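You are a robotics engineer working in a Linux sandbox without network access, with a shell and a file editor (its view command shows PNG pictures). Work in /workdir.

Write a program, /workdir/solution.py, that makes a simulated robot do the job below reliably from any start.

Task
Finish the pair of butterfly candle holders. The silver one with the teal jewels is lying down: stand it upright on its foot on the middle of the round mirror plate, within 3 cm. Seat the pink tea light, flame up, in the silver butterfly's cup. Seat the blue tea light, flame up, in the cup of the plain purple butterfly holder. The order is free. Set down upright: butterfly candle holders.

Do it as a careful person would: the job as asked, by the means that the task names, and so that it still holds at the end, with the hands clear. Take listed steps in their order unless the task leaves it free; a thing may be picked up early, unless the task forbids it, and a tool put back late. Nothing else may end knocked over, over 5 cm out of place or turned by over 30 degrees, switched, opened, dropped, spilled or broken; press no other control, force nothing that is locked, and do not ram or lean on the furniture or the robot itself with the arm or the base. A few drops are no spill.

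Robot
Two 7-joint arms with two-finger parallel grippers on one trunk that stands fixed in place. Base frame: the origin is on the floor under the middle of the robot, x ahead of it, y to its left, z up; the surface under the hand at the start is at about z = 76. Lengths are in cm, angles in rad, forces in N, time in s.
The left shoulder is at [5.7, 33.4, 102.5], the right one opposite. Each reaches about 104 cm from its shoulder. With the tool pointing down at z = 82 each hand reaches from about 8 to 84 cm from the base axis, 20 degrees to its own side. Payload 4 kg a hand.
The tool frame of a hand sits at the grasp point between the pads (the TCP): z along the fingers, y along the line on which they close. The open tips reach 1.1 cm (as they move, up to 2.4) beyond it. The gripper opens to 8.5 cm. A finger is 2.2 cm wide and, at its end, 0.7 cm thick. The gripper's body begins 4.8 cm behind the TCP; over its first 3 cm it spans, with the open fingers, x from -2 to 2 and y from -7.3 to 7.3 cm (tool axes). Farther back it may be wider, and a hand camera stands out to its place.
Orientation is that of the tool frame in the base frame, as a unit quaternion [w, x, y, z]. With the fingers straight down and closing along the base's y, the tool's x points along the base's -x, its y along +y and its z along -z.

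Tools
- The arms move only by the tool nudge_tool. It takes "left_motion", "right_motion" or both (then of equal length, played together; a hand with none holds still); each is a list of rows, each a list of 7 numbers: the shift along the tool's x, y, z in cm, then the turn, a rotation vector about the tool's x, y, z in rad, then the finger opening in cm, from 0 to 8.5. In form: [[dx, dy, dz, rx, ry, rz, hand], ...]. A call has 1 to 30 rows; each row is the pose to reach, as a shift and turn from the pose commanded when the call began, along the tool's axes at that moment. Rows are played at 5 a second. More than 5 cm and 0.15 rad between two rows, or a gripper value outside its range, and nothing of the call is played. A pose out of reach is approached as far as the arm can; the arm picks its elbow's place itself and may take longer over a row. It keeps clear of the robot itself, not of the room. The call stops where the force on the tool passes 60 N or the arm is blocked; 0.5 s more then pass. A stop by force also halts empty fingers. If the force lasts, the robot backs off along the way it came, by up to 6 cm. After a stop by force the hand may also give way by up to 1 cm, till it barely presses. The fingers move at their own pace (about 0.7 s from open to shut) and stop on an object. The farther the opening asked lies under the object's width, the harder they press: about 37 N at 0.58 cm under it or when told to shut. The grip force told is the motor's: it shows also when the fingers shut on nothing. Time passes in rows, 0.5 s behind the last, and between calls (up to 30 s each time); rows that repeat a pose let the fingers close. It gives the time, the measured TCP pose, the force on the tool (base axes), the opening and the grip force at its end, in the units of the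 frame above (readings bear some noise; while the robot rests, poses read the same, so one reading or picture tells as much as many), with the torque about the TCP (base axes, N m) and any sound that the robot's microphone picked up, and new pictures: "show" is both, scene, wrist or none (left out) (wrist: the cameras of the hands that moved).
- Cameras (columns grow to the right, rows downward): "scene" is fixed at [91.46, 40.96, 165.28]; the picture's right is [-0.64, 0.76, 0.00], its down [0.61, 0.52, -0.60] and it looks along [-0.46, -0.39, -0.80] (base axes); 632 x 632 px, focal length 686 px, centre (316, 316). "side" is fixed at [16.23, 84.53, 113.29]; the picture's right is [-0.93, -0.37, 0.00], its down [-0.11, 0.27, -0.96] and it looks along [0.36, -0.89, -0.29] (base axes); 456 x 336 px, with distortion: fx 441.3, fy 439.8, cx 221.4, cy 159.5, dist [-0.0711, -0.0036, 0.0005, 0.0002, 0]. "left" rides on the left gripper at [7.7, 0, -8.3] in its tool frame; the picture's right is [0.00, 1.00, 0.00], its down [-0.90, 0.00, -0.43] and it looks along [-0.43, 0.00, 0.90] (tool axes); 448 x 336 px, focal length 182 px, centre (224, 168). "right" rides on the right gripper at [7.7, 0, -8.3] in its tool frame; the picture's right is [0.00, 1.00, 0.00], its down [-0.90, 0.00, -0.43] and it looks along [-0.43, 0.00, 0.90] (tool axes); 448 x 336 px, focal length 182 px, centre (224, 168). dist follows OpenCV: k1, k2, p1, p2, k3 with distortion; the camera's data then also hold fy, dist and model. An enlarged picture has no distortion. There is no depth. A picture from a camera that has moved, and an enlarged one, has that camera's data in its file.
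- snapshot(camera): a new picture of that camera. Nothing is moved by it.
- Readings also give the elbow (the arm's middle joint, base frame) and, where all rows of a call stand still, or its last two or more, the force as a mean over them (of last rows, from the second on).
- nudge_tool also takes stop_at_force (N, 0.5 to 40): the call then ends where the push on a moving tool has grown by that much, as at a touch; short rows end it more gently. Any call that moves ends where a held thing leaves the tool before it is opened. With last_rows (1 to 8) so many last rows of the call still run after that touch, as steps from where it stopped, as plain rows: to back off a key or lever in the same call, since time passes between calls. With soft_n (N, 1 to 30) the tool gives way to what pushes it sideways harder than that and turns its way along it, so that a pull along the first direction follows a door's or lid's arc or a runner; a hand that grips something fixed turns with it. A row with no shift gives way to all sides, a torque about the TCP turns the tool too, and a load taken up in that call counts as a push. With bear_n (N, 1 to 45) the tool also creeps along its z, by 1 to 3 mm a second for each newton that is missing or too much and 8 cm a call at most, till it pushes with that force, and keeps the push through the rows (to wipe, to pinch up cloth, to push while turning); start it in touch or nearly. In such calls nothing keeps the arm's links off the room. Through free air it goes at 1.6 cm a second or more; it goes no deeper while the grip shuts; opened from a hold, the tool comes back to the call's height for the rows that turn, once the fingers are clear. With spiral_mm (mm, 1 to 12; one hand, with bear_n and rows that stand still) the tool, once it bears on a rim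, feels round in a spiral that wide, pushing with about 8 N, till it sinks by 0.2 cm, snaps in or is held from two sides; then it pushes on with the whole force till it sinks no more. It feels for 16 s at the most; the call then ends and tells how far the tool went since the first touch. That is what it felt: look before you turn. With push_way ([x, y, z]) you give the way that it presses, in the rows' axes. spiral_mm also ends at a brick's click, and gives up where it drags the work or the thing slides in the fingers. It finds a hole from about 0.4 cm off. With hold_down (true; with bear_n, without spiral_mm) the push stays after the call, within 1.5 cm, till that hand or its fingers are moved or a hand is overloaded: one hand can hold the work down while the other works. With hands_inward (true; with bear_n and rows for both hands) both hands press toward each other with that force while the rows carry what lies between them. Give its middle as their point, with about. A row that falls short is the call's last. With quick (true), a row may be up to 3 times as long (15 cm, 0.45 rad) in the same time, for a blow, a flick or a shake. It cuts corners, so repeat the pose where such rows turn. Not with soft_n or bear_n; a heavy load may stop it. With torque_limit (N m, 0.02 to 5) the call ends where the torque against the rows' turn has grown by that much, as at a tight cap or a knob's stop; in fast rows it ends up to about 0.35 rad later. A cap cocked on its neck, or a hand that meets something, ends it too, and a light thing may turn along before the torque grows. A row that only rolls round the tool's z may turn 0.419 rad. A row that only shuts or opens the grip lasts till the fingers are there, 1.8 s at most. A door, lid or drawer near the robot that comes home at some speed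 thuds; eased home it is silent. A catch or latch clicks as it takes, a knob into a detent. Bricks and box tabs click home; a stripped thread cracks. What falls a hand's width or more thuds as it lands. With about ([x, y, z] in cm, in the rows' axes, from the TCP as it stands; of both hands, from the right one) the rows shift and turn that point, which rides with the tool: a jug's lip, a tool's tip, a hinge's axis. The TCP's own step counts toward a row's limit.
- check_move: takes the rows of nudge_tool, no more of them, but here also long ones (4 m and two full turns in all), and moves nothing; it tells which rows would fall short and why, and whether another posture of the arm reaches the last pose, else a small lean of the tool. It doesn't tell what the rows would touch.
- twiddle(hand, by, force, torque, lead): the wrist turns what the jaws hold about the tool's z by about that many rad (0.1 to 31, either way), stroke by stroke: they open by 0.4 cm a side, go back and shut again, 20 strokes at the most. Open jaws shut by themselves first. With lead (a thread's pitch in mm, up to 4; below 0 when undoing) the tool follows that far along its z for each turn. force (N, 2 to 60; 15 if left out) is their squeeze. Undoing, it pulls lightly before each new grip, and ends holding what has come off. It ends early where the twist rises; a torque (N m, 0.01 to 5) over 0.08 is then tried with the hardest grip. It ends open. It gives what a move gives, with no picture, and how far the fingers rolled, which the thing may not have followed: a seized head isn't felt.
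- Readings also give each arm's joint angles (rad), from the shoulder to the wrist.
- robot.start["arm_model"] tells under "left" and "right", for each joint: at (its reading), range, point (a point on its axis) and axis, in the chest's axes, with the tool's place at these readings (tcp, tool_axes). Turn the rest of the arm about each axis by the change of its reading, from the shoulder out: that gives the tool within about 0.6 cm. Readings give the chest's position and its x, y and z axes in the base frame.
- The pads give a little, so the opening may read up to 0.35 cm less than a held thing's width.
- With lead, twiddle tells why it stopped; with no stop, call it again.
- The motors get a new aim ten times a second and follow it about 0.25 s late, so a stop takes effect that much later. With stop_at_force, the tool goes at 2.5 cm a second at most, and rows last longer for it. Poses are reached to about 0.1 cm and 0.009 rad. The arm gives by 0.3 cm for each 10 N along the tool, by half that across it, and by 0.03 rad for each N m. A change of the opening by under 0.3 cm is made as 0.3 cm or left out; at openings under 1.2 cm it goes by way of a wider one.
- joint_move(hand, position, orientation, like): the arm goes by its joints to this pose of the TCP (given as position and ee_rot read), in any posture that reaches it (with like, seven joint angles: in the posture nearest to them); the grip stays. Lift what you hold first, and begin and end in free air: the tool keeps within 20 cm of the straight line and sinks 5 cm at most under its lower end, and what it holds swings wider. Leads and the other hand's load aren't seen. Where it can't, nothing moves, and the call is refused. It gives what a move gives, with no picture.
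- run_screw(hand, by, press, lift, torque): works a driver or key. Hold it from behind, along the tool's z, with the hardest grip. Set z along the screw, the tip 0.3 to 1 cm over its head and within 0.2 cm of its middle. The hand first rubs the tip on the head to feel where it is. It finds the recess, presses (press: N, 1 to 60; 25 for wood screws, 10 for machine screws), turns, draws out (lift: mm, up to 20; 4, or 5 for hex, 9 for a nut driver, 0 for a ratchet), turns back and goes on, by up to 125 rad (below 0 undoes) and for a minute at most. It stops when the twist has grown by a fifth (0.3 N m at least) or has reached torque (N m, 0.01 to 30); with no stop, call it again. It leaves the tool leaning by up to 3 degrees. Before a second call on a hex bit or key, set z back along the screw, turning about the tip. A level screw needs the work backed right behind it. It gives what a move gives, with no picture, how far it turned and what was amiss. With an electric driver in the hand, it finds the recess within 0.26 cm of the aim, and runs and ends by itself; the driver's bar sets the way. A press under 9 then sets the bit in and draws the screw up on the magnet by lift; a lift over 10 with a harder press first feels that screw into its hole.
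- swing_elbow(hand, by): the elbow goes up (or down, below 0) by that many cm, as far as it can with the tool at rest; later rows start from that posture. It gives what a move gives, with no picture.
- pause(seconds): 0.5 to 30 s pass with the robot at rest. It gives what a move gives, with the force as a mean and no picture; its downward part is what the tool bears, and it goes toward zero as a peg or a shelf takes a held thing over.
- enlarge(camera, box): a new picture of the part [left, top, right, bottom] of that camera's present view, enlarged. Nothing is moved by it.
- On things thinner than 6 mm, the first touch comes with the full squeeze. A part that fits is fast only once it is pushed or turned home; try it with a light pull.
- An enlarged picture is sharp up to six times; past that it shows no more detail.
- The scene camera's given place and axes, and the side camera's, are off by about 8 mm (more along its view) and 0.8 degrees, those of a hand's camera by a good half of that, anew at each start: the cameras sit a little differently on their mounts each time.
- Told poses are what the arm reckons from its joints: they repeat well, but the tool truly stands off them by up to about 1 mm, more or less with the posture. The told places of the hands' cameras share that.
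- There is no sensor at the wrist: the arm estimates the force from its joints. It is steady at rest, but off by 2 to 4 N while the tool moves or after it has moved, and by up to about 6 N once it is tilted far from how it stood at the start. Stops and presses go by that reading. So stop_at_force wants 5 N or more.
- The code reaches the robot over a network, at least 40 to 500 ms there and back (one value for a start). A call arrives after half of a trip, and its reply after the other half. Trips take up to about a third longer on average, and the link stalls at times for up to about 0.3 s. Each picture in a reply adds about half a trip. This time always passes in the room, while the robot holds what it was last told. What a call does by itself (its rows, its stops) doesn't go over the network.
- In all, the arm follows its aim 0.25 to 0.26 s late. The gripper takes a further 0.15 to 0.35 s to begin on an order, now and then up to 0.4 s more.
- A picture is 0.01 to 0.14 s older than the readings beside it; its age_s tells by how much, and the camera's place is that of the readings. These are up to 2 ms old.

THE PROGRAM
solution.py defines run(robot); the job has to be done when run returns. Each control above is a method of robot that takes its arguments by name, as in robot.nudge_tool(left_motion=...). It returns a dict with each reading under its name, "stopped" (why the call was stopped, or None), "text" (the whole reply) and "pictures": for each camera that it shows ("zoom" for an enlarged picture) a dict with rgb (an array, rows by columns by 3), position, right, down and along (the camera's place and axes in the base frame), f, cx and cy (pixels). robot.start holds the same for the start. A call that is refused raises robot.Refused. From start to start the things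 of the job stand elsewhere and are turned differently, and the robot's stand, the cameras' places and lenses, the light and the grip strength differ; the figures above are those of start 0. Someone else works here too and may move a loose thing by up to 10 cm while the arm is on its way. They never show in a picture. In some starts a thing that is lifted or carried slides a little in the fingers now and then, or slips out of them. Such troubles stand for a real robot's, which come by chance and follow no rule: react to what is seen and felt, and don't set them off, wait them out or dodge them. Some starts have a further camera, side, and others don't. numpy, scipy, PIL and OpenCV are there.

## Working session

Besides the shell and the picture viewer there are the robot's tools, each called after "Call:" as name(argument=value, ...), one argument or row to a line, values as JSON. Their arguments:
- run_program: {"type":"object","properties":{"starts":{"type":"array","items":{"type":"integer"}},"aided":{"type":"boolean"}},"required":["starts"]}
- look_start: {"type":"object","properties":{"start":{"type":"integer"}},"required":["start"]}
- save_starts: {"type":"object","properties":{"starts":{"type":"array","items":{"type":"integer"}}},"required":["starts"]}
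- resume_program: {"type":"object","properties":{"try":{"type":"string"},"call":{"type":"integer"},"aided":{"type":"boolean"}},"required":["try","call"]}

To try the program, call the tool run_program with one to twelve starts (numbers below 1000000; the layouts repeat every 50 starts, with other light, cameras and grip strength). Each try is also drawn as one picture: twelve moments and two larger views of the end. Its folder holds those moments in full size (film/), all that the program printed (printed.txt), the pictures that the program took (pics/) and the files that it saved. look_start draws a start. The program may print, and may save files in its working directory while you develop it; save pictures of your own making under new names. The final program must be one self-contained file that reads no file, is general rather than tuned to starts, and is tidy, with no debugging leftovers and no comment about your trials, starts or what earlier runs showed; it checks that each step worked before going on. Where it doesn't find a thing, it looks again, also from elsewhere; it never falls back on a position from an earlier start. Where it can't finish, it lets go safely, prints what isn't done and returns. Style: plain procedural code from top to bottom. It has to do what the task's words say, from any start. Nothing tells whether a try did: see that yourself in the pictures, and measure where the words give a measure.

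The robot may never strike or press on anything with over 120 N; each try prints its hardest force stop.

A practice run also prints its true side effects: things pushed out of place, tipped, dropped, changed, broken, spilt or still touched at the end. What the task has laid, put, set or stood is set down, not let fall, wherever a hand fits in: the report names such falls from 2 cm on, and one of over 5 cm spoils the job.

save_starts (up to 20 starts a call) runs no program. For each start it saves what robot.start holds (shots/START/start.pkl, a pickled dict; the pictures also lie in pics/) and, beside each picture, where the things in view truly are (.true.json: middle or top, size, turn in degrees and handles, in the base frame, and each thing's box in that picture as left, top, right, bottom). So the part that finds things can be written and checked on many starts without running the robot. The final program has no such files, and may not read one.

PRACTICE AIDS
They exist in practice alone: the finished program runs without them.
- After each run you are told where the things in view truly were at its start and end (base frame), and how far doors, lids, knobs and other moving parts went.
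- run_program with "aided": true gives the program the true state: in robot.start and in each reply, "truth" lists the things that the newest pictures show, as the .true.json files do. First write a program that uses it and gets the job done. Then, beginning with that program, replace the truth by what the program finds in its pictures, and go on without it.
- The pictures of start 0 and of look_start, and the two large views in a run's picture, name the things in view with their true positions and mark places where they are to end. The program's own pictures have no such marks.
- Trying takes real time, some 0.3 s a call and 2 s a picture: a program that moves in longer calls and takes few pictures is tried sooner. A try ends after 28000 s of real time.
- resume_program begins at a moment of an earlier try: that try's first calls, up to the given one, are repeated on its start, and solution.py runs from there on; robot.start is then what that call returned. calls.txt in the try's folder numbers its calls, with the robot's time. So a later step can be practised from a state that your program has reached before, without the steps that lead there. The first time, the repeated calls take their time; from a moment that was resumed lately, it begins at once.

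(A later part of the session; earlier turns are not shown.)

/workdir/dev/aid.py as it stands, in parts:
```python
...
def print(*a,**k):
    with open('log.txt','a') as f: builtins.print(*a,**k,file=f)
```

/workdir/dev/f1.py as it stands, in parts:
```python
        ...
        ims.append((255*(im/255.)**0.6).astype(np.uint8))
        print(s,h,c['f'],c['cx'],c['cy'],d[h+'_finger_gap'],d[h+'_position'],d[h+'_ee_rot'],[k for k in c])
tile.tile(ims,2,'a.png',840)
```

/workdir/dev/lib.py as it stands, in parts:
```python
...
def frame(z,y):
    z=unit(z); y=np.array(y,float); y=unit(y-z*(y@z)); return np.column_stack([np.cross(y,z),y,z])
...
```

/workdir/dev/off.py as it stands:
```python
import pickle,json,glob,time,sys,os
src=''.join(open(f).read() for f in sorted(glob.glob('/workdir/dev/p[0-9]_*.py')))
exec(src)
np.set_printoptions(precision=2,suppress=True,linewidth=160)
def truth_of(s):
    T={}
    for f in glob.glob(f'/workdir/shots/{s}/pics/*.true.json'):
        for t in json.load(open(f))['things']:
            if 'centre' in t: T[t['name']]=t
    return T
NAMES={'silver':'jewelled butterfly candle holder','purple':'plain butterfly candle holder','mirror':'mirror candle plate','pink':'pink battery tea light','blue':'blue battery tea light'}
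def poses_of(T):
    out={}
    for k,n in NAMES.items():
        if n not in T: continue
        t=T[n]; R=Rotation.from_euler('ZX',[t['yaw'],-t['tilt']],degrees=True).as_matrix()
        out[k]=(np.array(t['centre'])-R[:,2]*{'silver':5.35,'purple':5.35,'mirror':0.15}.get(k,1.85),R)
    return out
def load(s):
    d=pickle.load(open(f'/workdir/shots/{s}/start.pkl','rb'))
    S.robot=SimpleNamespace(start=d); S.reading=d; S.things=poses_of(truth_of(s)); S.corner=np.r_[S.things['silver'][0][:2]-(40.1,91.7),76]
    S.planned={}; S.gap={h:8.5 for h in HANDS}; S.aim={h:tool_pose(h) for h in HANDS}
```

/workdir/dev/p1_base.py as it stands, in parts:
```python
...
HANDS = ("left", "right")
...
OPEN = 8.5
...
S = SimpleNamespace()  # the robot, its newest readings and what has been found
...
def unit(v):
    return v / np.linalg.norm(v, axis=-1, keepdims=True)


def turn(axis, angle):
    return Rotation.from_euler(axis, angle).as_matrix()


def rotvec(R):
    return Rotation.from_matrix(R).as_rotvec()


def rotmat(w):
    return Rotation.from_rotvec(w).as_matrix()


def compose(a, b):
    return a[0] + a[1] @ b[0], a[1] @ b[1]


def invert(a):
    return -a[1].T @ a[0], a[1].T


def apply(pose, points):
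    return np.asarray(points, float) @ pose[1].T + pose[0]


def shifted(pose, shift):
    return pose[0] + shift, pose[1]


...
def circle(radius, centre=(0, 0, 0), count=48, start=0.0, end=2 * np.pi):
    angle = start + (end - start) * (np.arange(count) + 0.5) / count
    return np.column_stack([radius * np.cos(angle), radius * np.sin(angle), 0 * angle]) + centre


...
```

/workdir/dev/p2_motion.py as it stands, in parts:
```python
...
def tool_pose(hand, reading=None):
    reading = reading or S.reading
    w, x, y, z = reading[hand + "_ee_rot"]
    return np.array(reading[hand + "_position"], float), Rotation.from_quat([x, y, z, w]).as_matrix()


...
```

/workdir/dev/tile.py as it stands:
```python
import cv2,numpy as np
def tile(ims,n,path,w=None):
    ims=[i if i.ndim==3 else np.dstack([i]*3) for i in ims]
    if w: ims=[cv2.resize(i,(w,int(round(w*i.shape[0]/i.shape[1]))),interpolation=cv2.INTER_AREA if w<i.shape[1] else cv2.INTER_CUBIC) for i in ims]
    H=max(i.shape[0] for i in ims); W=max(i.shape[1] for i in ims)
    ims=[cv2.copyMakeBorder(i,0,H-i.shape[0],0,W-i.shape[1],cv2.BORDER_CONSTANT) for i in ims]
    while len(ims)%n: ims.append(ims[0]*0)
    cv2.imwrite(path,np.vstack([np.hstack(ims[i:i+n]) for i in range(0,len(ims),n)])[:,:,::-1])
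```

```bash
cd /workdir/dev; cat > f3.py <<'EOF'
import pickle,cv2,numpy as np,tile
from scipy.spatial.transform import Rotation as Rot
from scipy.optimize import least_squares
from scipy import ndimage as ni, sparse
np.set_printoptions(precision=3,suppress=True,linewidth=150)
a=np.arctan2(0.4314,0.9022); C0=np.array([7.7,0,-8.3]); A0=np.array([[0,1,0],[-np.cos(a),0,-np.sin(a)],[-np.sin(a),0,np.cos(a)]]).T
ims=[]
for s in range(50):
    d=pickle.load(open(f'../shots/{s}/start.pkl','rb'))
    for h in ('left','right'): ims.append(d['pictures'][h]['rgb'])
def proj(c,X):
    d=(X-C0-c[:3])@(Rot.from_rotvec(c[3:6]).as_matrix()@A0); return d[...,:2]/d[...,2:]*182.4+[223.5,167.5]
# g, t, xf, xb, zt, tilt, palm x, z, y1, y2, notch x, notch z
G=np.array([4.25,0.75,1.1,-1.1,1.1,0., 1.9,-4.8,0.95,1.85,1.9,-5.15])
def segs(G):
    g,t,xf,xb,zt,ti,px,pz,y1,y2,nx,nz=G
    L=[((xf,g+t,zt),(xf,g,zt),5),((xf,g,zt),(xb,g,zt),10),((xb,g,zt),(xb,g+ti*3.7,zt-3.7),22),((xf,g+t+ti,zt-0.9),(xf,g+t,zt),4),((px,y2,pz),(px,y1,pz),10),((px,y1,pz),(nx,0,nz),10)]
    P=[];T=[]
    for s in (1,-1):
        for p,q,n in L:
            p=np.array(p)*(1,s,1);q=np.array(q)*(1,s,1); u=np.linspace(0.18,0.82,n)[:,None]; P.append(p+u*(q-p)); T.append(np.tile((q-p)*s/np.linalg.norm(q-p),(n,1)))
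    return np.vstack(P),np.vstack(T)
def normals(c,P,T):
    u=proj(c,P); v=proj(c,P+0.01*T)-u; n=np.c_[-v[:,1],v[:,0]]; return u,n/np.linalg.norm(n,axis=1)[:,None]
def meas(g,c,P,T,rng):
    u,n=normals(c,P,T); s=np.arange(-rng,rng+.01,0.125 if rng<4 else 0.5); Q=u[:,None]+n[:,None]*s[None,:,None]
    pr=np.gradient(ni.map_coordinates(g,[Q[...,1],Q[...,0]],order=3,mode='nearest',prefilter=False),axis=1)/(s[1]-s[0]); k=pr.argmax(1); i=np.arange(len(k))
    return Q[i,k],n,(pr[i,k]>12)&(u[:,1]<333)
gs=[ni.spline_filter(cv2.GaussianBlur(np.minimum(im.astype(np.float32).mean(2),255),(0,0),0.8)) for im in ims]
cs=np.zeros((100,7)); sig=np.r_[[0.3]*3,[0.005]*3,0.3]
P,T=segs(G)
for i in range(100):
    for rng in (30,16,8,4,3):
        Q,n,ok=meas(gs[i],cs[i],P,T,rng)
        cs[i]=least_squares(lambda c:np.r_[(((proj(c,P)-Q)*n).sum(1)+c[6])*ok/(rng/4),c/sig],cs[i],loss='soft_l1').x
for it in range(4):
    P,T=segs(G); obs=[meas(gs[i],cs[i],P,T,3 if it<2 else 1.5) for i in range(100)]
    def res(x):
        P,T=segs(x[:12]); r=[]
        for i,(Q,n,ok) in enumerate(obs):
            c=x[12+7*i:19+7*i]; r.append((((proj(c,P)-Q)*n).sum(1)+c[6])*ok/0.3); r.append(c/sig)
        r.append([(x[0]-4.25)/0.003]); return np.concatenate(r)
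    x=np.r_[G,cs.ravel()]; m=len(P)+7
    for k in range(4):
        r=res(x); J=np.zeros((len(r),len(x)))
        for j in range(12): d=x.copy(); d[j]+=1e-5; J[:,j]=(res(d)-r)/1e-5
        for j in range(7):
            d=x.copy(); d[12+j::7]+=1e-6; e=(res(d)-r)/1e-6
            for i in range(100): J[i*m:(i+1)*m,12+7*i+j]=e[i*m:(i+1)*m]
        w=1/(1+(r/1.0)**2); 
        for i in range(100): w[i*m+len(P):(i+1)*m]=1
        w[-1]=1
        H=J.T@(J*w[:,None])+1e-6*np.eye(len(x)); x=x-np.linalg.solve(H,J.T@(w*r))
    G=x[:12]; cs=x[12:].reshape(100,7); print(G,np.median(abs(r))*0.3); print('  mean',cs.mean(0),'std',cs.std(0))
Hi=np.linalg.inv(H); print(np.sqrt(np.diag(Hi))[:19]); print(cs[:2]); print('L',cs[::2].mean(0),'R',cs[1::2].mean(0)); print(np.abs(cs).max(0))
print((np.median(r[:-1].reshape(100,-1),0)*0.3)[:len(P)].round(2))
pickle.dump((G,cs),open('f3.pkl','wb'))
o=[]
for i in (0,1,6,7):
    im=cv2.resize((255*(ims[i][180:336,84:364]/255.)**0.6).astype(np.uint8),None,fx=3,fy=3,interpolation=cv2.INTER_CUBIC)
    for u in proj(cs[i],segs(G)[0]): cv2.circle(im,tuple(np.round((u-[84,180]+0.5)*3-0.5).astype(int).tolist()),1,(255,0,0),-1)
    o.append(im)
tile.tile(o,2,'a.png')
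EOF
time python3 f3.py
```

```text
[ 4.249  0.797  0.858 -1.066  1.13   0.002  1.279 -4.765  1.177 -0.835  1.127 -5.018] 0.10890876089983224
  mean [-0.    -0.004  0.     0.     0.     0.001 -0.033] std [0.365 0.307 0.381 0.005 0.006 0.006 0.289]
[ 4.249  0.803  0.857 -1.065  1.13   0.001  1.058 -4.639  1.363 -0.881  1.037 -4.974] 0.06980456928872406
  mean [-0.    -0.009  0.     0.     0.     0.001 -0.02 ] std [0.358 0.3   0.401 0.005 0.004 0.005 0.284]
[ 4.249  0.805  0.859 -1.066  1.133  0.001  0.966 -4.588  1.454 -1.055  1.049 -4.971] 0.07374060125398346
  mean [-0.    -0.008  0.     0.     0.     0.001 -0.02 ] std [0.359 0.299 0.403 0.005 0.004 0.005 0.203]
[ 4.249  0.806  0.861 -1.065  1.134  0.001  0.891 -4.546  1.549 -0.216  1.051 -4.964] 0.07389435914363271
  mean [-0.    -0.006  0.     0.001  0.     0.001 -0.021] std [0.359 0.298 0.406 0.004 0.004 0.005 0.192]
[0.003 0.003 0.031 0.031 0.031 0.001 0.047 0.036 0.015 1.817 0.044 0.034 0.037 0.021 0.032 0.001 0.003 0.001 0.07 ]
[[-0.376 -0.327  0.684 -0.002 -0.004 -0.002  0.008]
 [-0.12  -0.021  0.513  0.001  0.001  0.002 -0.277]]
L [ 0.032  0.046 -0.04   0.     0.001  0.001 -0.052] R [-0.032 -0.058  0.04   0.001 -0.001  0.001  0.01 ]
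[0.932 0.893 0.924 0.011 0.014 0.013 1.244]
[-0.07 -0.08 -0.    0.07  0.04 -0.01 -0.01 -0.01  0.    0.   -0.   -0.01 -0.    0.    0.09  0.03  0.03  0.02  0.01  0.    0.01  0.01  0.01  0.01
 -0.    0.02 -0.02 -0.02 -0.03 -0.01 -0.   -0.01 -0.01  0.   -0.03 -0.03  0.   -0.1  -0.03 -0.    0.    0.    0.    0.    0.    0.    0.    0.
  0.    0.    0.    1.07  1.19  0.91  0.12 -0.41 -0.31 -0.17 -0.    0.15  0.29 -0.04 -0.06  0.    0.11  0.09 -0.   -0.   -0.01 -0.01 -0.03 -0.01
 -0.01 -0.01  0.03  0.11  0.    0.    0.    0.01  0.02 -0.01 -0.02  0.    0.01 -0.01  0.01  0.01  0.02  0.01  0.02  0.01  0.02  0.03  0.03  0.02
  0.    0.01  0.    0.    0.02  0.04  0.    0.    0.    0.    0.    0.    0.    0.    0.    0.    1.05  1.19  0.94  0.13 -0.43 -0.38 -0.21 -0.06
  0.11  0.27]
real	0m5.940s
user	0m8.400s
sys	0m0.518s
```

View /workdir/dev/a.png

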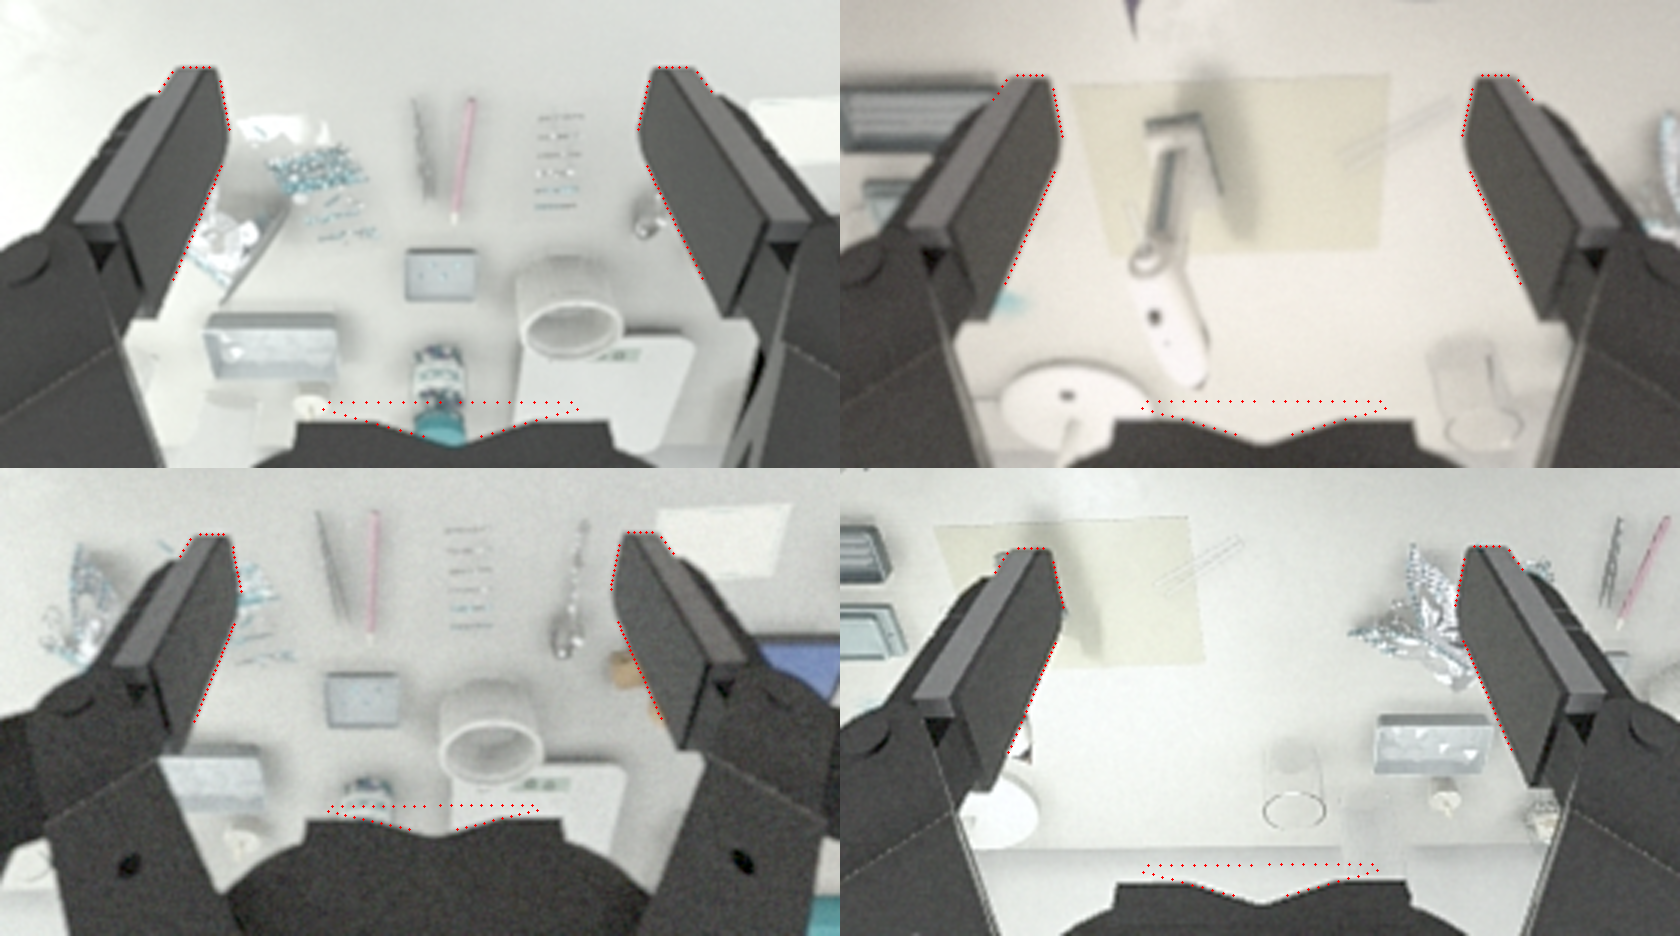

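```bash
cd /workdir/dev; sed -i 's/G=np.array(\[4.25.*/G=np.array([4.25,0.8,0.86,-1.07,1.13,0., 1.1,-4.78,1.0,2.1,1.1,-5.0])/; s/r.append(\[(x\[0\]-4.25)\/0.003\])/r.append([(x[0]-4.25)\/0.003]); x[9]=2.1/; s/g,t,xf,xb,zt,ti,px,pz,y1,y2,nx,nz=G/g,t,xf,xb,zt,ti,px,pz,y1,y2,nx,nz=G; y2=2.1/' f3.py; python3 f3.py
```

```text
[ 4.249  0.807  0.861 -1.066  1.09   0.001  1.026 -4.808  0.762  2.1    1.024 -5.015] 0.07622569673349244
  mean [-0.    -0.008  0.     0.001  0.     0.001 -0.02 ] std [0.356 0.302 0.402 0.005 0.004 0.005 0.157]
[ 4.249  0.808  0.861 -1.066  1.09   0.001  1.028 -4.809  0.787  2.1    1.028 -5.02 ] 0.07515379480156335
  mean [ 0.    -0.01  -0.     0.001  0.     0.001 -0.02 ] std [0.358 0.302 0.402 0.005 0.004 0.005 0.137]
[ 4.249  0.808  0.862 -1.066  1.09   0.001  1.032 -4.811  0.788  2.1    1.03  -5.021] 0.07178339655286754
  mean [ 0.    -0.01  -0.     0.001  0.     0.001 -0.021] std [0.359 0.302 0.402 0.005 0.004 0.005 0.124]
[ 4.249  0.808  0.862 -1.066  1.09   0.001  1.03  -4.81   0.788  2.1    1.033 -5.022] 0.07179906326852348
  mean [ 0.    -0.01  -0.     0.001  0.     0.001 -0.021] std [0.359 0.302 0.402 0.005 0.004 0.005 0.123]
[   0.003    0.003    0.031    0.031    0.031    0.001    0.04     0.033    0.004 1000.       0.04     0.033    0.037    0.014    0.031    0.001
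    0.002    0.001    0.07 ]
[[-0.372 -0.345  0.638 -0.003 -0.004 -0.003 -0.016]
 [-0.132 -0.017  0.457  0.002  0.003  0.003 -0.275]]
L [ 0.031  0.039  0.005  0.     0.001  0.    -0.037] R [-0.031 -0.059 -0.005  0.001 -0.001  0.001 -0.006]
[0.935 0.931 0.959 0.012 0.011 0.013 0.325]
[-0.08 -0.11 -0.02  0.08  0.03  0.   -0.01 -0.01  0.01  0.01 -0.01 -0.02  0.   -0.01  0.1   0.04  0.04  0.03  0.03  0.01  0.03  0.02  0.01 -0.01
  0.    0.01 -0.03 -0.04 -0.03 -0.   -0.01 -0.02 -0.01 -0.01 -0.04 -0.03 -0.01 -0.08 -0.01 -0.02  0.02  0.    0.    0.    0.   -0.01 -0.01 -0.03
 -0.02 -0.02 -0.02 -0.01  0.    0.    0.    0.02  0.02  0.    0.    0.01  0.01 -0.03 -0.07  0.    0.13  0.1  -0.02 -0.02 -0.02 -0.01 -0.04 -0.02
 -0.03 -0.03  0.    0.09 -0.02 -0.   -0.02 -0.01  0.02 -0.01 -0.01 -0.01 -0.01 -0.01  0.    0.01  0.02  0.02  0.02  0.01  0.02  0.03  0.02  0.03
  0.    0.    0.    0.02  0.02  0.03  0.    0.    0.    0.    0.    0.02  0.02  0.01  0.    0.    0.   -0.02  0.   -0.   -0.01  0.    0.   -0.
 -0.01 -0.  ]
```

View /workdir/dev/a.png

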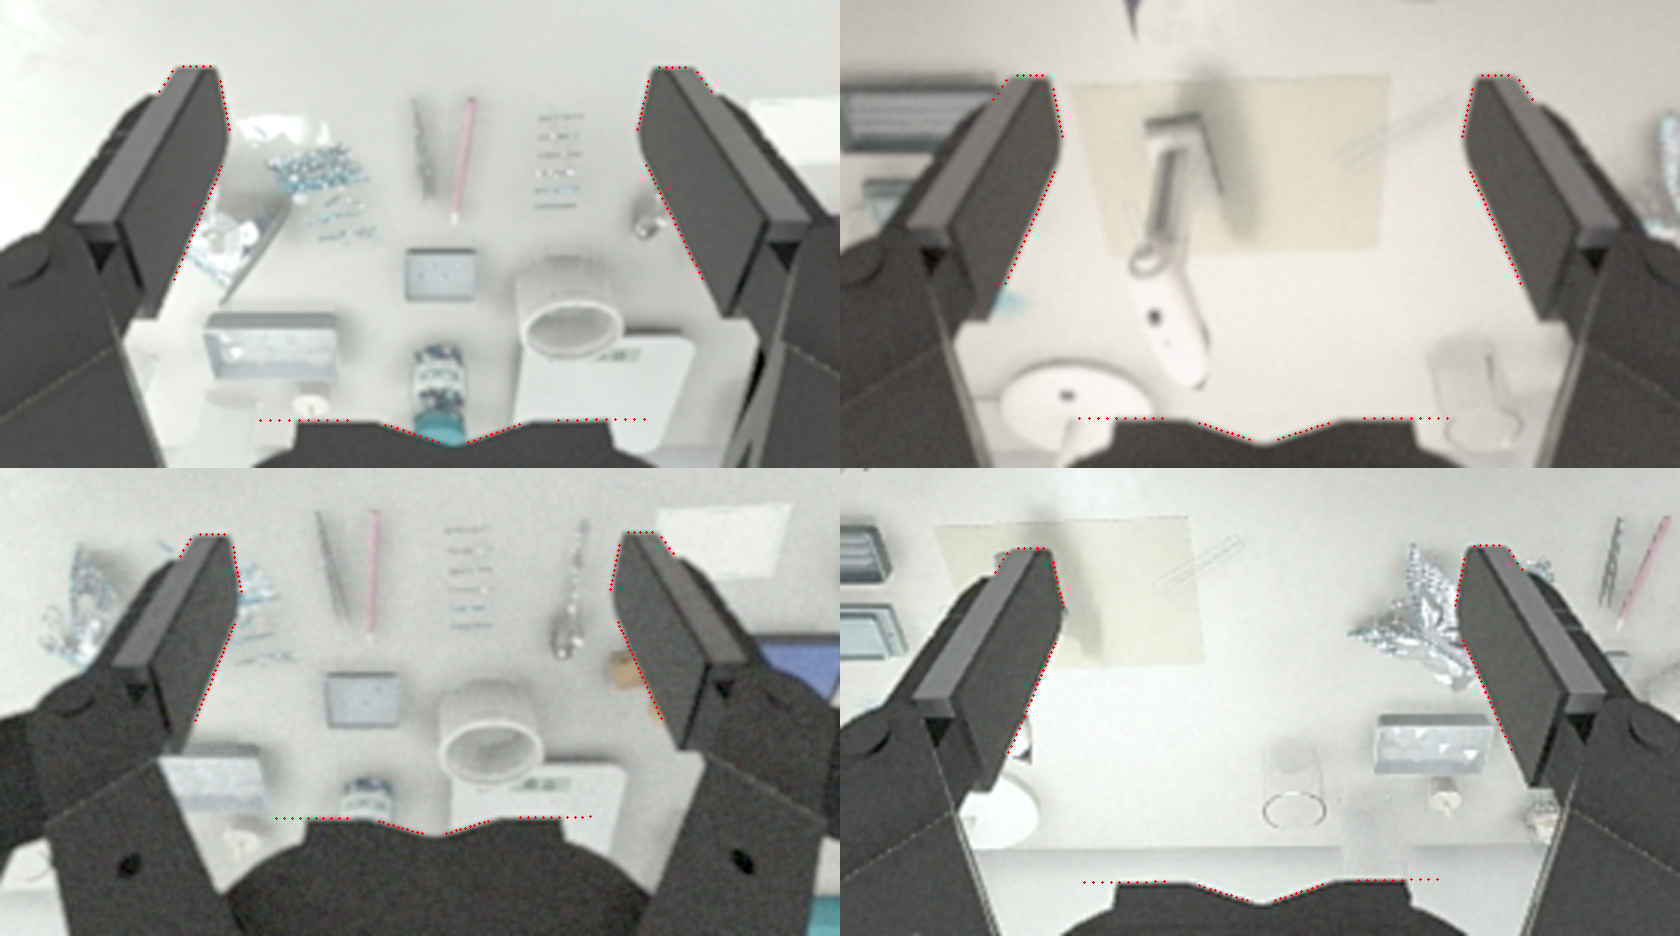

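```bash
cd /workdir/dev; cat > c1.py <<'EOF'
exec(open('off.py').read())
import tile
G,cs=pickle.load(open('f3.pkl','rb'))
rows={k:[] for k in ('blue','pink','purple','mirror','white')}
for s in range(50):
    load(s); d=S.reading
    for j,h in enumerate(HANDS):
        c=d['pictures'][h]; p,R=tool_pose(h); k=cs[2*s+j]
        A=R@rotmat(k[3:6])@R.T@np.column_stack([c[a] for a in ('right','down','along')]); C=c['position']+R@k[:3]
        im=c['rgb'].astype(np.float32); g=im.mean(2); m=(g>np.percentile(g,50))&(im.max(2)<250); w=np.median(im[m],0); rows['white'].append(np.r_[np.log(w[[0,2]]/w[1]),w[1]])
        for n,pts in (('blue',circle(1.3,(0,0,1.8),12)),('pink',circle(1.3,(0,0,1.8),12)),('purple',circle(3.4,(0,0,0.2),12,0,np.pi)),('mirror',circle(5,(0,0,0.3),12))):
            if n not in S.things: continue
            L=(apply(S.things[n],pts)-C)@A; u=L[:,:2]/L[:,2:]*c['f']+[223.5,167.5]
            if u.min()<3 or u[:,0].max()>444 or u[:,1].max()>200: continue
            v=np.median(im[u[:,1].round().astype(int),u[:,0].round().astype(int)],0)/w*200+8
            rows[n].append(np.r_[np.log(v[[0,2]]/v[1]),v[1]])
for k,v in rows.items():
    v=np.array(v); print(k,len(v)); print(np.percentile(v,[0,5,50,95,100],axis=0).T)
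EOF
python3 c1.py
```

```text
blue 66
[[ -0.24  -0.22  -0.21  -0.19  -0.16]
 [  0.17   0.19   0.21   0.22   0.22]
 [162.24 168.03 178.12 185.73 188.95]]
pink 76
[[  0.23   0.25   0.27   0.29   0.3 ]
 [  0.09   0.1    0.12   0.13   0.14]
 [141.03 152.98 168.18 180.25 187.25]]
purple 49
[[  0.01   0.07   0.13   0.16   0.18]
 [  0.01   0.26   0.38   0.43   0.45]
 [ 53.66  58.    73.91 113.87 163.32]]
mirror 91
[[ -0.03  -0.01   0.     0.01   0.02]
 [ -0.05  -0.04  -0.02   0.02   0.03]
 [103.89 106.62 128.22 173.49 207.46]]
white 100
[[ -0.09  -0.04   0.02   0.05   0.06]
 [ -0.09  -0.08  -0.05  -0.02   0.03]
 [142.   160.   181.   202.15 221.  ]]
```

```bash
cd /workdir/dev; cat > p4_vision.py <<'EOF'

# ---------------------------------------------------------------- fitting outlines to pictures

# Hue (the angle of log red/green, log blue/green) and least saturation of each thing's colour.
TINTS = {"pink": (0.42, 0.06), "purple": (1.24, 0.08), "blue": (2.38, 0.06), "silver": (3.0, 0.10)}


def view_of(reading, key, hand):
    """A hand camera's picture, white-balanced, with the camera's corrected pose."""
    picture = reading["pictures"][key]
    told = np.array(picture["position"]), np.column_stack([picture[axis] for axis in ("right", "down", "along")])
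    rgb = cv2.GaussianBlur((picture["rgb"] / S.white[hand]).astype(np.float32), (0, 0), 0.9)
    slopes = np.gradient(rgb, axis=(1, 0))
    return SimpleNamespace(hand=hand, pose=compose(told, S.mount[hand]), tool=tool_pose(hand, reading),
                           gap=reading[hand + "_finger_gap"], f=picture["f"], rgb=rgb, slopes=slopes, tints={},
                           centre=np.array([picture["cx"], picture["cy"]]) - 0.5)


def project(view, points):
    local = (points - view.pose[0]) @ view.pose[1]
    return local[..., :2] / np.maximum(local[..., 2:], 0.5) * view.f + view.centre


def pixels_per_cm(view, point):
    return view.f / max((point - view.pose[0]) @ view.pose[1][:, 2], 1.0)


def sample(image, pixels):
    return cv2.remap(image, pixels.astype(np.float32), None, cv2.INTER_LINEAR)


def tint_map(view, name):
    """How much each pixel has the colour of the thing, from 0 to 1."""
    if name not in view.tints:
        if name in TINTS:
            hue, least = TINTS[name]
            red, green, blue = np.log(view.rgb + 8).transpose(2, 0, 1)
            chroma = (red - green + 1j * (blue - green)) * np.exp(-1j * hue)
            tint = (chroma.real - 1.6 * np.abs(chroma.imag) - least) / 0.1
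        else:
            tint = (130 - view.rgb.mean(2)) / 70
        view.tints[name] = np.clip(tint, 0, 1).astype(np.float32)
    return view.tints[name]


def in_sight(view, points):
    """Which points lie in the picture and not behind the camera's own fingers."""
    pixels = project(view, points)
    seen = ((pixels > 2) & (pixels < np.array(view.rgb.shape[1::-1]) - 3)).all(-1)
    eye, local = apply(invert(view.tool), view.pose[0]), apply(invert(view.tool), points)
    tip = 2.45 - 1.3 * (view.gap / OPEN) ** 2
    for face in (1.1, 0.0, -1.1):
        share = (eye[0] - face) / np.maximum(eye[0] - local[..., 0], 1e-3)
        _, y, z = np.moveaxis(eye + share[..., None] * (local - eye), -1, 0)
        aside = np.abs(y) - view.gap / 2
        seen &= (share > 1) | (z > tip) | (z > -4.6) & ((aside < 0) | (aside > 0.9 + 1.2 * (tip - z)))
    return seen


def edge_points(points, tangents, inside, tinted):
    """Rows of an outline: a point, the edge's direction, a point inside, and whether the thing's colour ends there."""
    return np.column_stack([*np.broadcast_arrays(points, tangents, inside), np.broadcast_to(tinted, len(points))])


def outline_pixels(view, pose, outline):
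    """Where the outline's points lie in the picture, and their outward normals there."""
    points = apply(pose, outline[:, :3])
    pixels = project(view, points)
    normals = unit((project(view, points + 0.02 * outline[:, 3:6] @ pose[1].T) - pixels)[..., ::-1] * (1, -1) + 1e-9)
    outward = ((pixels - project(view, apply(pose, outline[:, 6:9]))) * normals).sum(-1, keepdims=True)
    return pixels, np.where(outward < 0, -normals, normals)


def edge_profiles(view, name, outline, pixels, normals, offsets):
    """How strong an edge of the right direction and colour lies at each offset along the normals, from 0 to 1."""
    normals = normals[:, None]
    lines = pixels[:, None] + offsets[:, None] * normals
    right, down = (sample(slope, lines) for slope in view.slopes)
    across = ((right * normals[..., :1] + down * normals[..., 1:]) ** 2).mean(-1)
    along = ((right * normals[..., 1:] - down * normals[..., :1]) ** 2).mean(-1)
    strength = np.sqrt(np.maximum(across - 3 * along, 0))
    tint = tint_map(view, name)
    colour_ends = np.clip(2 * (sample(tint, lines - 2.5 * normals) - sample(tint, lines + 2.5 * normals)), 0, 1)
    return strength, strength / (strength + 3) * np.where(outline[:, 9:] > 0, colour_ends, 1)


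def twisted(pose, twist, pivot):
    """The pose turned by twist[3:] about the pivot and shifted by twist[:3]."""
    R = rotmat(twist[3:])
    return pivot + twist[:3] + R @ (pose[0] - pivot), R @ pose[1]


def fit(view, name, shape, pose, freedom, reach, pivot=None):
    """Move the pose by the twists in `freedom` (one likely error each) till its outline lies on the picture's edges.

    Returns the pose and the share of the outline that is borne out.  Edges are sought `reach` pixels far.
    """
    rng, size = np.random.default_rng(0), len(freedom)
    pivot, x = pose[0] if pivot is None else pivot, np.zeros(size)
    for reach in (reach, max(reach / 3, 4), 4):
        now = twisted(pose, x @ freedom, pivot)
        outline = shape(view, now)
        if len(outline) < 12:
            return pose, 0.0
        pixels, normals = outline_pixels(view, now, outline)
        offsets = np.arange(-int(reach) - 1, int(reach) + 1.1, 0.5)
        strength, belief = edge_profiles(view, name, outline, pixels, normals, offsets)
        before, here, after = strength[:, :-2], strength[:, 1:-1], strength[:, 2:]
        row, column = np.nonzero((here > before) & (here >= after) & (belief[:, 1:-1] > 0.2))
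        if len(row) < 12:
            return pose, 0.0
        found = offsets[column + 1] + 0.25 * ((before - after) / (before - 2 * here + after - 1e-6))[row, column]
        weight = belief[row, column + 1]
        J = np.column_stack([((project(view, apply(twisted(pose, (x + 0.01 * e) @ freedom, pivot), outline[:, :3]))
                               - pixels) * normals).sum(1) / 0.01 for e in np.eye(size)])[row]
        draws = rng.choice(len(row), (600, size + 1), p=weight ** 3 / (weight ** 3).sum())
        A = J[draws].transpose(0, 2, 1)
        steps = np.linalg.solve(A @ J[draws] + np.eye(size), A @ found[draws, None] - x[:, None])[..., 0]
        steps[0] = 0
        support = np.exp(-0.5 * ((steps @ J.T - found) / (1 + reach / 20)) ** 2) @ weight
        step = steps[np.argmax(support - 0.5 * ((x + steps) ** 2).sum(1))]
        for width in (2.0, 1.5, 1.0, 1.0, 1.0):
            trust = weight * np.exp(-0.5 * ((J @ step - found) / width) ** 2)
            step = np.linalg.solve(J.T @ (trust[:, None] * J) + np.eye(size), J.T @ (trust * found) - x)
        x = x + step
    return twisted(pose, x @ freedom, pivot), trust.sum() / len(outline)


def freedom_of(shift=(0, 0, 0), swing=(0, 0, 0), axes=np.eye(3)):
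    """Twists along and about the axes, of the given sizes."""
    twists = np.diag(np.r_[shift, swing].astype(float))
    return (twists @ np.kron(np.eye(2), axes.T))[twists.any(1)]


# ---------------------------------------------------------------- outlines of the things

def polyline(corners, spacing):
    """Evenly spaced points on the line through the corners, and its direction there."""
    corners = np.asarray(corners, float)
    way = np.r_[0, np.cumsum(np.linalg.norm(np.diff(corners, axis=0), axis=1))]
    at = np.arange(spacing / 2, way[-1], spacing)
    ahead, behind = (np.column_stack([np.interp(at + d, way, c) for c in corners.T]) for d in (0.04, -0.04))
    return (ahead + behind) / 2, unit(ahead - behind)


def hand_shape(view, pose):
    """The edges of the open finger pads and of the palm."""
    edges = [((0.862, 4.92, 1.09), (0.862, 4.35, 1.09), (0, 4.6, 0)), ((0.55, 4.25, 1.09), (-0.8, 4.25, 1.09), (0, 4.6, 0)),
             ((-1.066, 4.25, 0.5), (-1.066, 4.25, -2.2), (0, 4.6, -1)), ((0.862, 5.058, 0.3), (0.862, 5.058, 0.95), (0, 4.6, 0)),
             ((1.03, 1.45, -4.81), (1.03, 0.88, -4.81), (1, 1, -5.5)), ((1.03, 0.7, -4.834), (1.03, 0.15, -4.982), (1, 0.4, -5.5))]
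    return np.vstack([edge_points(*polyline(np.array(edge[:2]) * (1, side, 1), 0.09), np.array(edge[2]) * (1, side, 1), True)
                      for edge in edges for side in (1, -1)])


def calibrate(hand, reading):
    """Find the colour of the light and, from the open fingers, how the hand's camera truly sits."""
    rgb = reading["pictures"][hand]["rgb"].reshape(-1, 3).astype(float)
    white = np.median(rgb[(rgb.mean(1) > np.median(rgb.mean(1))) & (rgb.max(1) < 250)], axis=0)
    S.white[hand], S.mount[hand] = white / white[1], (np.zeros(3), np.eye(3))
    view = view_of(reading, hand, hand)
    seen, share = fit(view, "hand", hand_shape, view.tool, freedom_of([0.4] * 3, [0.005] * 3), 45, view.pose[0])
    S.mount[hand] = compose(invert(view.pose), compose(view.tool, compose(invert(seen), view.pose)))
    return share
EOF
cat > v1.py <<'EOF'
exec(open('off.py').read())
G,cs=pickle.load(open('f3.pkl','rb')); S.white={};S.mount={}; E=[];t=time.time()
for s in range(50):
    load(s)
    for j,h in enumerate(HANDS):
        q=calibrate(h,S.reading); c=S.reading['pictures'][h]; A=tool_pose(h)[1].T@np.column_stack([c[a] for a in ('right','down','along')])
        e=np.r_[A@S.mount[h][0],A@rotvec(S.mount[h][1])]-cs[2*s+j,:6]; E.append(np.r_[e[:3],e[3:]*100,q])
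E=np.array(E); print(np.percentile(E,[0,5,50,95,100],axis=0).round(3),(time.time()-t)/100)
EOF
python3 v1.py
```

```text
[[-0.13 -0.1  -0.24 -1.44 -0.44 -0.5   0.72]
 [-0.08 -0.06 -0.02 -0.31 -0.39 -0.3   0.8 ]
 [-0.01 -0.    0.05 -0.02  0.01 -0.01  0.9 ]
 [ 0.1   0.09  0.12  0.28  0.4   0.34  0.93]
 [ 0.12  0.1   1.42  0.45  0.81  1.1   0.94]] 0.03900857925415039
```

```bash
cd /workdir/dev; cat > v2.py <<'EOF'
exec(open('off.py').read())
G,cs=pickle.load(open('f3.pkl','rb')); S.white={};S.mount={}; E=[];t=time.time(); N=[]
for s in range(50):
    load(s)
    for j,h in enumerate(HANDS):
        q=calibrate(h,S.reading); c=S.reading['pictures'][h]; p,R=tool_pose(h); A=R.T@np.column_stack([c[a] for a in ('right','down','along')])
        n=R.T@(c['position']-p)-[7.7,0,-8.3]; N.append(n)
        e=np.r_[A@S.mount[h][0]+n,A@rotvec(S.mount[h][1])]-cs[2*s+j,:6]; E.append(np.r_[e[:3],e[3:]*100,q])
        if abs(e[:3]).max()>0.09 or q<0.8: print(s,h,E[-1],cs[2*s+j])
E=np.array(E); print(np.percentile(E,[0,5,50,95,100],axis=0).round(3)); N=np.array(N); print(N.mean(0),N.std(0),np.abs(N).max(0))
for s in (0,2,7,9):
    L=pickle.load(open(f'../runs/010_start{s}/log.pkl','rb'))
    for h in HANDS:
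        v=np.array([e['tool'][1].T@(e['pic']['position']-e['tool'][0])-[7.7,0,-8.3] for e in L if e.get('hand')==h]); print(s,h,len(v),np.median(v,0),v.std(0))
EOF
python3 v2.py
```

```text
14 right [-0.03  0.03  0.74 -0.05  0.09  0.21  0.72] [-0.88 -0.23  0.66  0.   -0.   -0.   -0.11]
24 right [-0.1   0.01 -0.02  0.14  0.71  0.39  0.88] [ 0.56 -0.06 -0.32 -0.   -0.01 -0.   -0.25]
27 left [-0.04  0.    1.38 -0.35  0.37  0.32  0.75] [-0.39  0.03 -0.37  0.   -0.   -0.   -0.08]
38 left [ 0.   -0.04  0.01 -0.32 -0.13 -0.25  0.75] [0.29 0.21 0.08 0.01 0.   0.   0.03]
38 right [-0.1  -0.01 -0.03 -0.02  0.81 -0.13  0.89] [ 0.87 -0.18 -0.42 -0.   -0.01  0.   -0.29]
40 right [-0.07  0.03  1.11 -1.44  0.51  1.1   0.76] [-0.38  0.01  0.35  0.01 -0.   -0.01 -0.13]
45 left [-0.03  0.01  1.39 -0.17  0.2   0.29  0.75] [-0.47  0.17  0.27  0.   -0.   -0.    0.  ]
[[-0.1  -0.08 -0.03 -1.44 -0.44 -0.5   0.72]
 [-0.05 -0.05 -0.02 -0.31 -0.39 -0.3   0.8 ]
 [-0.02 -0.01 -0.   -0.02  0.01 -0.01  0.9 ]
 [ 0.02  0.05  0.02  0.28  0.4   0.34  0.93]
 [ 0.04  0.07  1.39  0.45  0.81  1.1   0.94]]
[-0.02 -0.01 -0.05] [0.06 0.04 0.05] [0.13 0.1  0.23]
0 left 16 [ 0.02 -0.05 -0.01] [0.02 0.02 0.03]
0 right 26 [-0.08  0.02 -0.1 ] [0.02 0.02 0.03]
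2 left 15 [ 0.05 -0.04 -0.01] [0.02 0.02 0.02]
2 right 21 [-0.08  0.01 -0.12] [0.03 0.03 0.04]
7 left 25 [ 0.02 -0.05 -0.02] [0.03 0.03 0.03]
7 right 11 [-0.06  0.03 -0.08] [0.02 0.02 0.03]
9 left 25 [ 0.03 -0.04 -0.01] [0.03 0.03 0.05]
9 right 14 [-0.09  0.03 -0.12] [0.02 0.02 0.02]
```

```bash
cd /workdir/dev; python3 - <<'EOF'
s=open('p4_vision.py').read()
a=s.index('def edge_profiles'); b=s.index('def twisted')
s=s[:a]+'''def edge_belief(view, name, pixels, normals):
    """The strength of an edge with these normals at the pixels, the belief in it, and how far the thing's colour ends there."""
    right, down = (sample(slope, pixels) for slope in view.slopes)
    across = ((right * normals[..., :1] + down * normals[..., 1:]) ** 2).mean(-1)
    along = ((right * normals[..., 1:] - down * normals[..., :1]) ** 2).mean(-1)
    strength = np.sqrt(np.maximum(across - 3 * along, 0))
    tint = tint_map(view, name)
    colour_ends = np.clip(2 * (sample(tint, pixels - 2.5 * normals) - sample(tint, pixels + 2.5 * normals)), 0, 1)
    return strength, strength / (strength + 3), colour_ends


'''+s[b:]
s=s.replace('''        strength, belief = edge_profiles(view, name, outline, pixels, normals, offsets)
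''','''        lines = pixels[:, None] + offsets[:, None] * normals[:, None]
        strength, belief, colour_ends = edge_belief(view, name, lines, normals[:, None])
        belief *= np.where(outline[:, 9:] > 0, colour_ends, 1)
''')
s=s.replace('''def freedom_of(''','''def likely_poses(view, name, shape, poses, shifts, slack, count=4):
    """Of the poses, each moved by each of the shifts, those whose outlines lie best within `slack` pixels of edges."""
    grid = np.dstack(np.meshgrid(np.arange(view.rgb.shape[1]), np.arange(view.rgb.shape[0])))
    disc = cv2.getStructuringElement(cv2.MORPH_ELLIPSE, (2 * int(slack) + 1,) * 2)
    maps = np.zeros((2, 16, *grid.shape[:2]), np.float32)
    for k, normal in enumerate(circle(1, count=16)[:, :2].astype(np.float32)):
        _, belief, colour_ends = edge_belief(view, name, grid, normal)
        for tinted, response in enumerate((belief, belief * colour_ends)):
            maps[tinted, k, 1:-1, 1:-1] = cv2.blur(cv2.dilate(response, disc), (3, 3))[1:-1, 1:-1]
    ranked = []
    for pose in poses:
        outline = shape(view, pose)
        normals = outline_pixels(view, pose, outline)[1]
        sector = np.floor(np.arctan2(normals[:, 1], normals[:, 0]) * 8 / np.pi).astype(int)
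        pixels = project(view, apply(pose, outline[:, :3]) + shifts[:, None])
        column, row = np.moveaxis(np.clip(pixels + 0.5, 0, grid[-1, -1]).astype(int), -1, 0)
        score = maps[outline[:, 9].astype(int), sector, row, column].sum(1) / (len(outline) + 15)
        ranked.append((score.max(), shifted(pose, shifts[score.argmax()])))
    return [pose for _, pose in sorted(ranked, key=lambda entry: -entry[0])[:count]]


def shifts_within(reach, step, axes=2):
    """A grid of shifts over the table, or through space."""
    line = np.arange(-int(reach / step), int(reach / step) + 1) * step
    return np.stack(np.meshgrid(line, line, line if axes == 3 else [0.0]), -1).reshape(-1, 3)


def freedom_of(''')
s=s.replace('''    told = np.array(picture["position"]), np.column_stack([picture[axis] for axis in ("right", "down", "along")])
''','''    told = np.array(picture["position"]), np.column_stack([picture[axis] for axis in ("right", "down", "along")])
    tool = compose((told[0], rotmat(rotvec(told[1]))), invert(CAMERA))
''').replace("pose=compose(told, S.mount[hand]), tool=tool_pose(hand, reading),","pose=compose(tool, S.mount[hand]), tool=tool,")
s=s.replace('''# Hue (the''','''# Where a hand's camera is meant to sit, in the tool frame.
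CAMERA = np.array([7.7, 0, -8.3]), turn("y", -0.4460) @ turn("z", np.pi / 2)
# Hue (the''')
a=s.index('    S.white[hand], S.mount[hand] = white')
s=s[:a]+'''    S.white[hand], S.mount[hand] = white / white[1], CAMERA
    view = view_of(reading, hand, hand)
    rough = likely_poses(view, "hand", hand_shape, [view.tool], shifts_within(1.2, 0.12, 3), 2)[0]
    seen, share = fit(view, "hand", hand_shape, rough, freedom_of([0.4] * 3, [0.005] * 3), 8, view.pose[0])
    S.mount[hand] = compose(invert(seen), view.pose)
    return share
'''
open('p4_vision.py','w').write(s)
EOF
cat > v2.py <<'EOF'
exec(open('off.py').read())
G,cs=pickle.load(open('f3.pkl','rb')); S.white={};S.mount={}; E=[];t=time.time(); N=[]
for s in range(50):
    load(s)
    for j,h in enumerate(HANDS):
        q=calibrate(h,S.reading); v=view_of(S.reading,h,h); N.append(rotvec(tool_pose(h)[1].T@v.tool[1])*1000)
        e=np.r_[S.mount[h][0]-CAMERA[0],rotvec(S.mount[h][1]@CAMERA[1].T)]-cs[2*s+j,:6]; E.append(np.r_[e[:3],e[3:]*100,q])
        if abs(e[:3]).max()>0.09 or q<0.8: print(s,h,E[-1],cs[2*s+j])
E=np.array(E); print(np.percentile(E,[0,5,50,95,100],axis=0).round(3),(time.time()-t)/100); N=np.array(N); print(N[::2].mean(0),N[1::2].mean(0),N[::2].std(0))
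EOF
python3 v2.py
```

```text
14 right [-0.02  0.01  0.76  0.02  0.03  0.14  0.73] [-0.88 -0.23  0.66  0.   -0.   -0.   -0.11]
27 left [-0.03  0.01  1.39 -0.25  0.3   0.26  0.76] [-0.39  0.03 -0.37  0.   -0.   -0.   -0.08]
38 left [ 0.01 -0.05  0.01 -0.26 -0.16 -0.25  0.75] [0.29 0.21 0.08 0.01 0.   0.   0.03]
38 right [-0.09 -0.02 -0.02 -0.07  0.8  -0.12  0.89] [ 0.87 -0.18 -0.42 -0.   -0.01  0.   -0.29]
40 right [-0.05  0.03  1.14 -1.32  0.4   1.09  0.76] [-0.38  0.01  0.35  0.01 -0.   -0.01 -0.13]
45 left [-0.02  0.03  1.41 -0.13  0.16  0.32  0.76] [-0.47  0.17  0.27  0.   -0.   -0.    0.  ]
[[-0.09 -0.08 -0.02 -1.32 -0.42 -0.51  0.73]
 [-0.05 -0.05 -0.01 -0.26 -0.3  -0.3   0.8 ]
 [-0.01 -0.01  0.   -0.03  0.09 -0.03  0.9 ]
 [ 0.03  0.05  0.02  0.26  0.45  0.33  0.93]
 [ 0.04  0.07  1.41  0.37  0.8   1.09  0.94]] 0.3313882279396057
[-0.01  1.14 -0.22] [-0.15  1.22 -0.33] [1.14 1.   1.15]
```

```bash
cd /workdir/dev; sed -i 's/turn("y", -0.4460)/turn("y", -0.4472)/' p4_vision.py; cat >> off.py <<'EOF'
import tile
S.white={};S.mount={}
def draw(view,pose,outline,im=None,col=(255,0,0),k=2):
    if im is None: im=cv2.resize(np.clip(view.rgb,0,255).astype(np.uint8),None,fx=k,fy=k,interpolation=cv2.INTER_CUBIC)
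    if len(outline):
        for u in project(view,apply(pose,outline[:,:3])): cv2.circle(im,tuple(np.round(((u+0.5)*k-0.5)*8).astype(int).tolist()),7,col,-1,cv2.LINE_AA,3)
    return im
EOF
cat > v3.py <<'EOF'
exec(open('off.py').read())
G,cs=pickle.load(open('f3.pkl','rb')); o=[]
for s,h in ((14,'right'),(27,'left'),(40,'right'),(45,'left')):
    load(s); calibrate(h,S.reading); v=view_of(S.reading,h,h); print(S.mount[h][0]-CAMERA[0]); im=draw(v,v.tool,hand_shape(v,None))
    k=cs[2*s+(h=='right')]; S.mount[h]=(CAMERA[0]+k[:3],rotmat(k[3:6])@CAMERA[1]); v=view_of(S.reading,h,h); draw(v,v.tool,hand_shape(v,None),im,(0,200,0)); o.append(im[360:,100:800])
tile.tile(o,2,'a.png')
EOF
python3 v3.py
```

```text
[-0.9  -0.22  1.42]
[-0.42  0.05  1.04]
[-0.42  0.04  1.5 ]
[-0.49  0.2   1.69]
```

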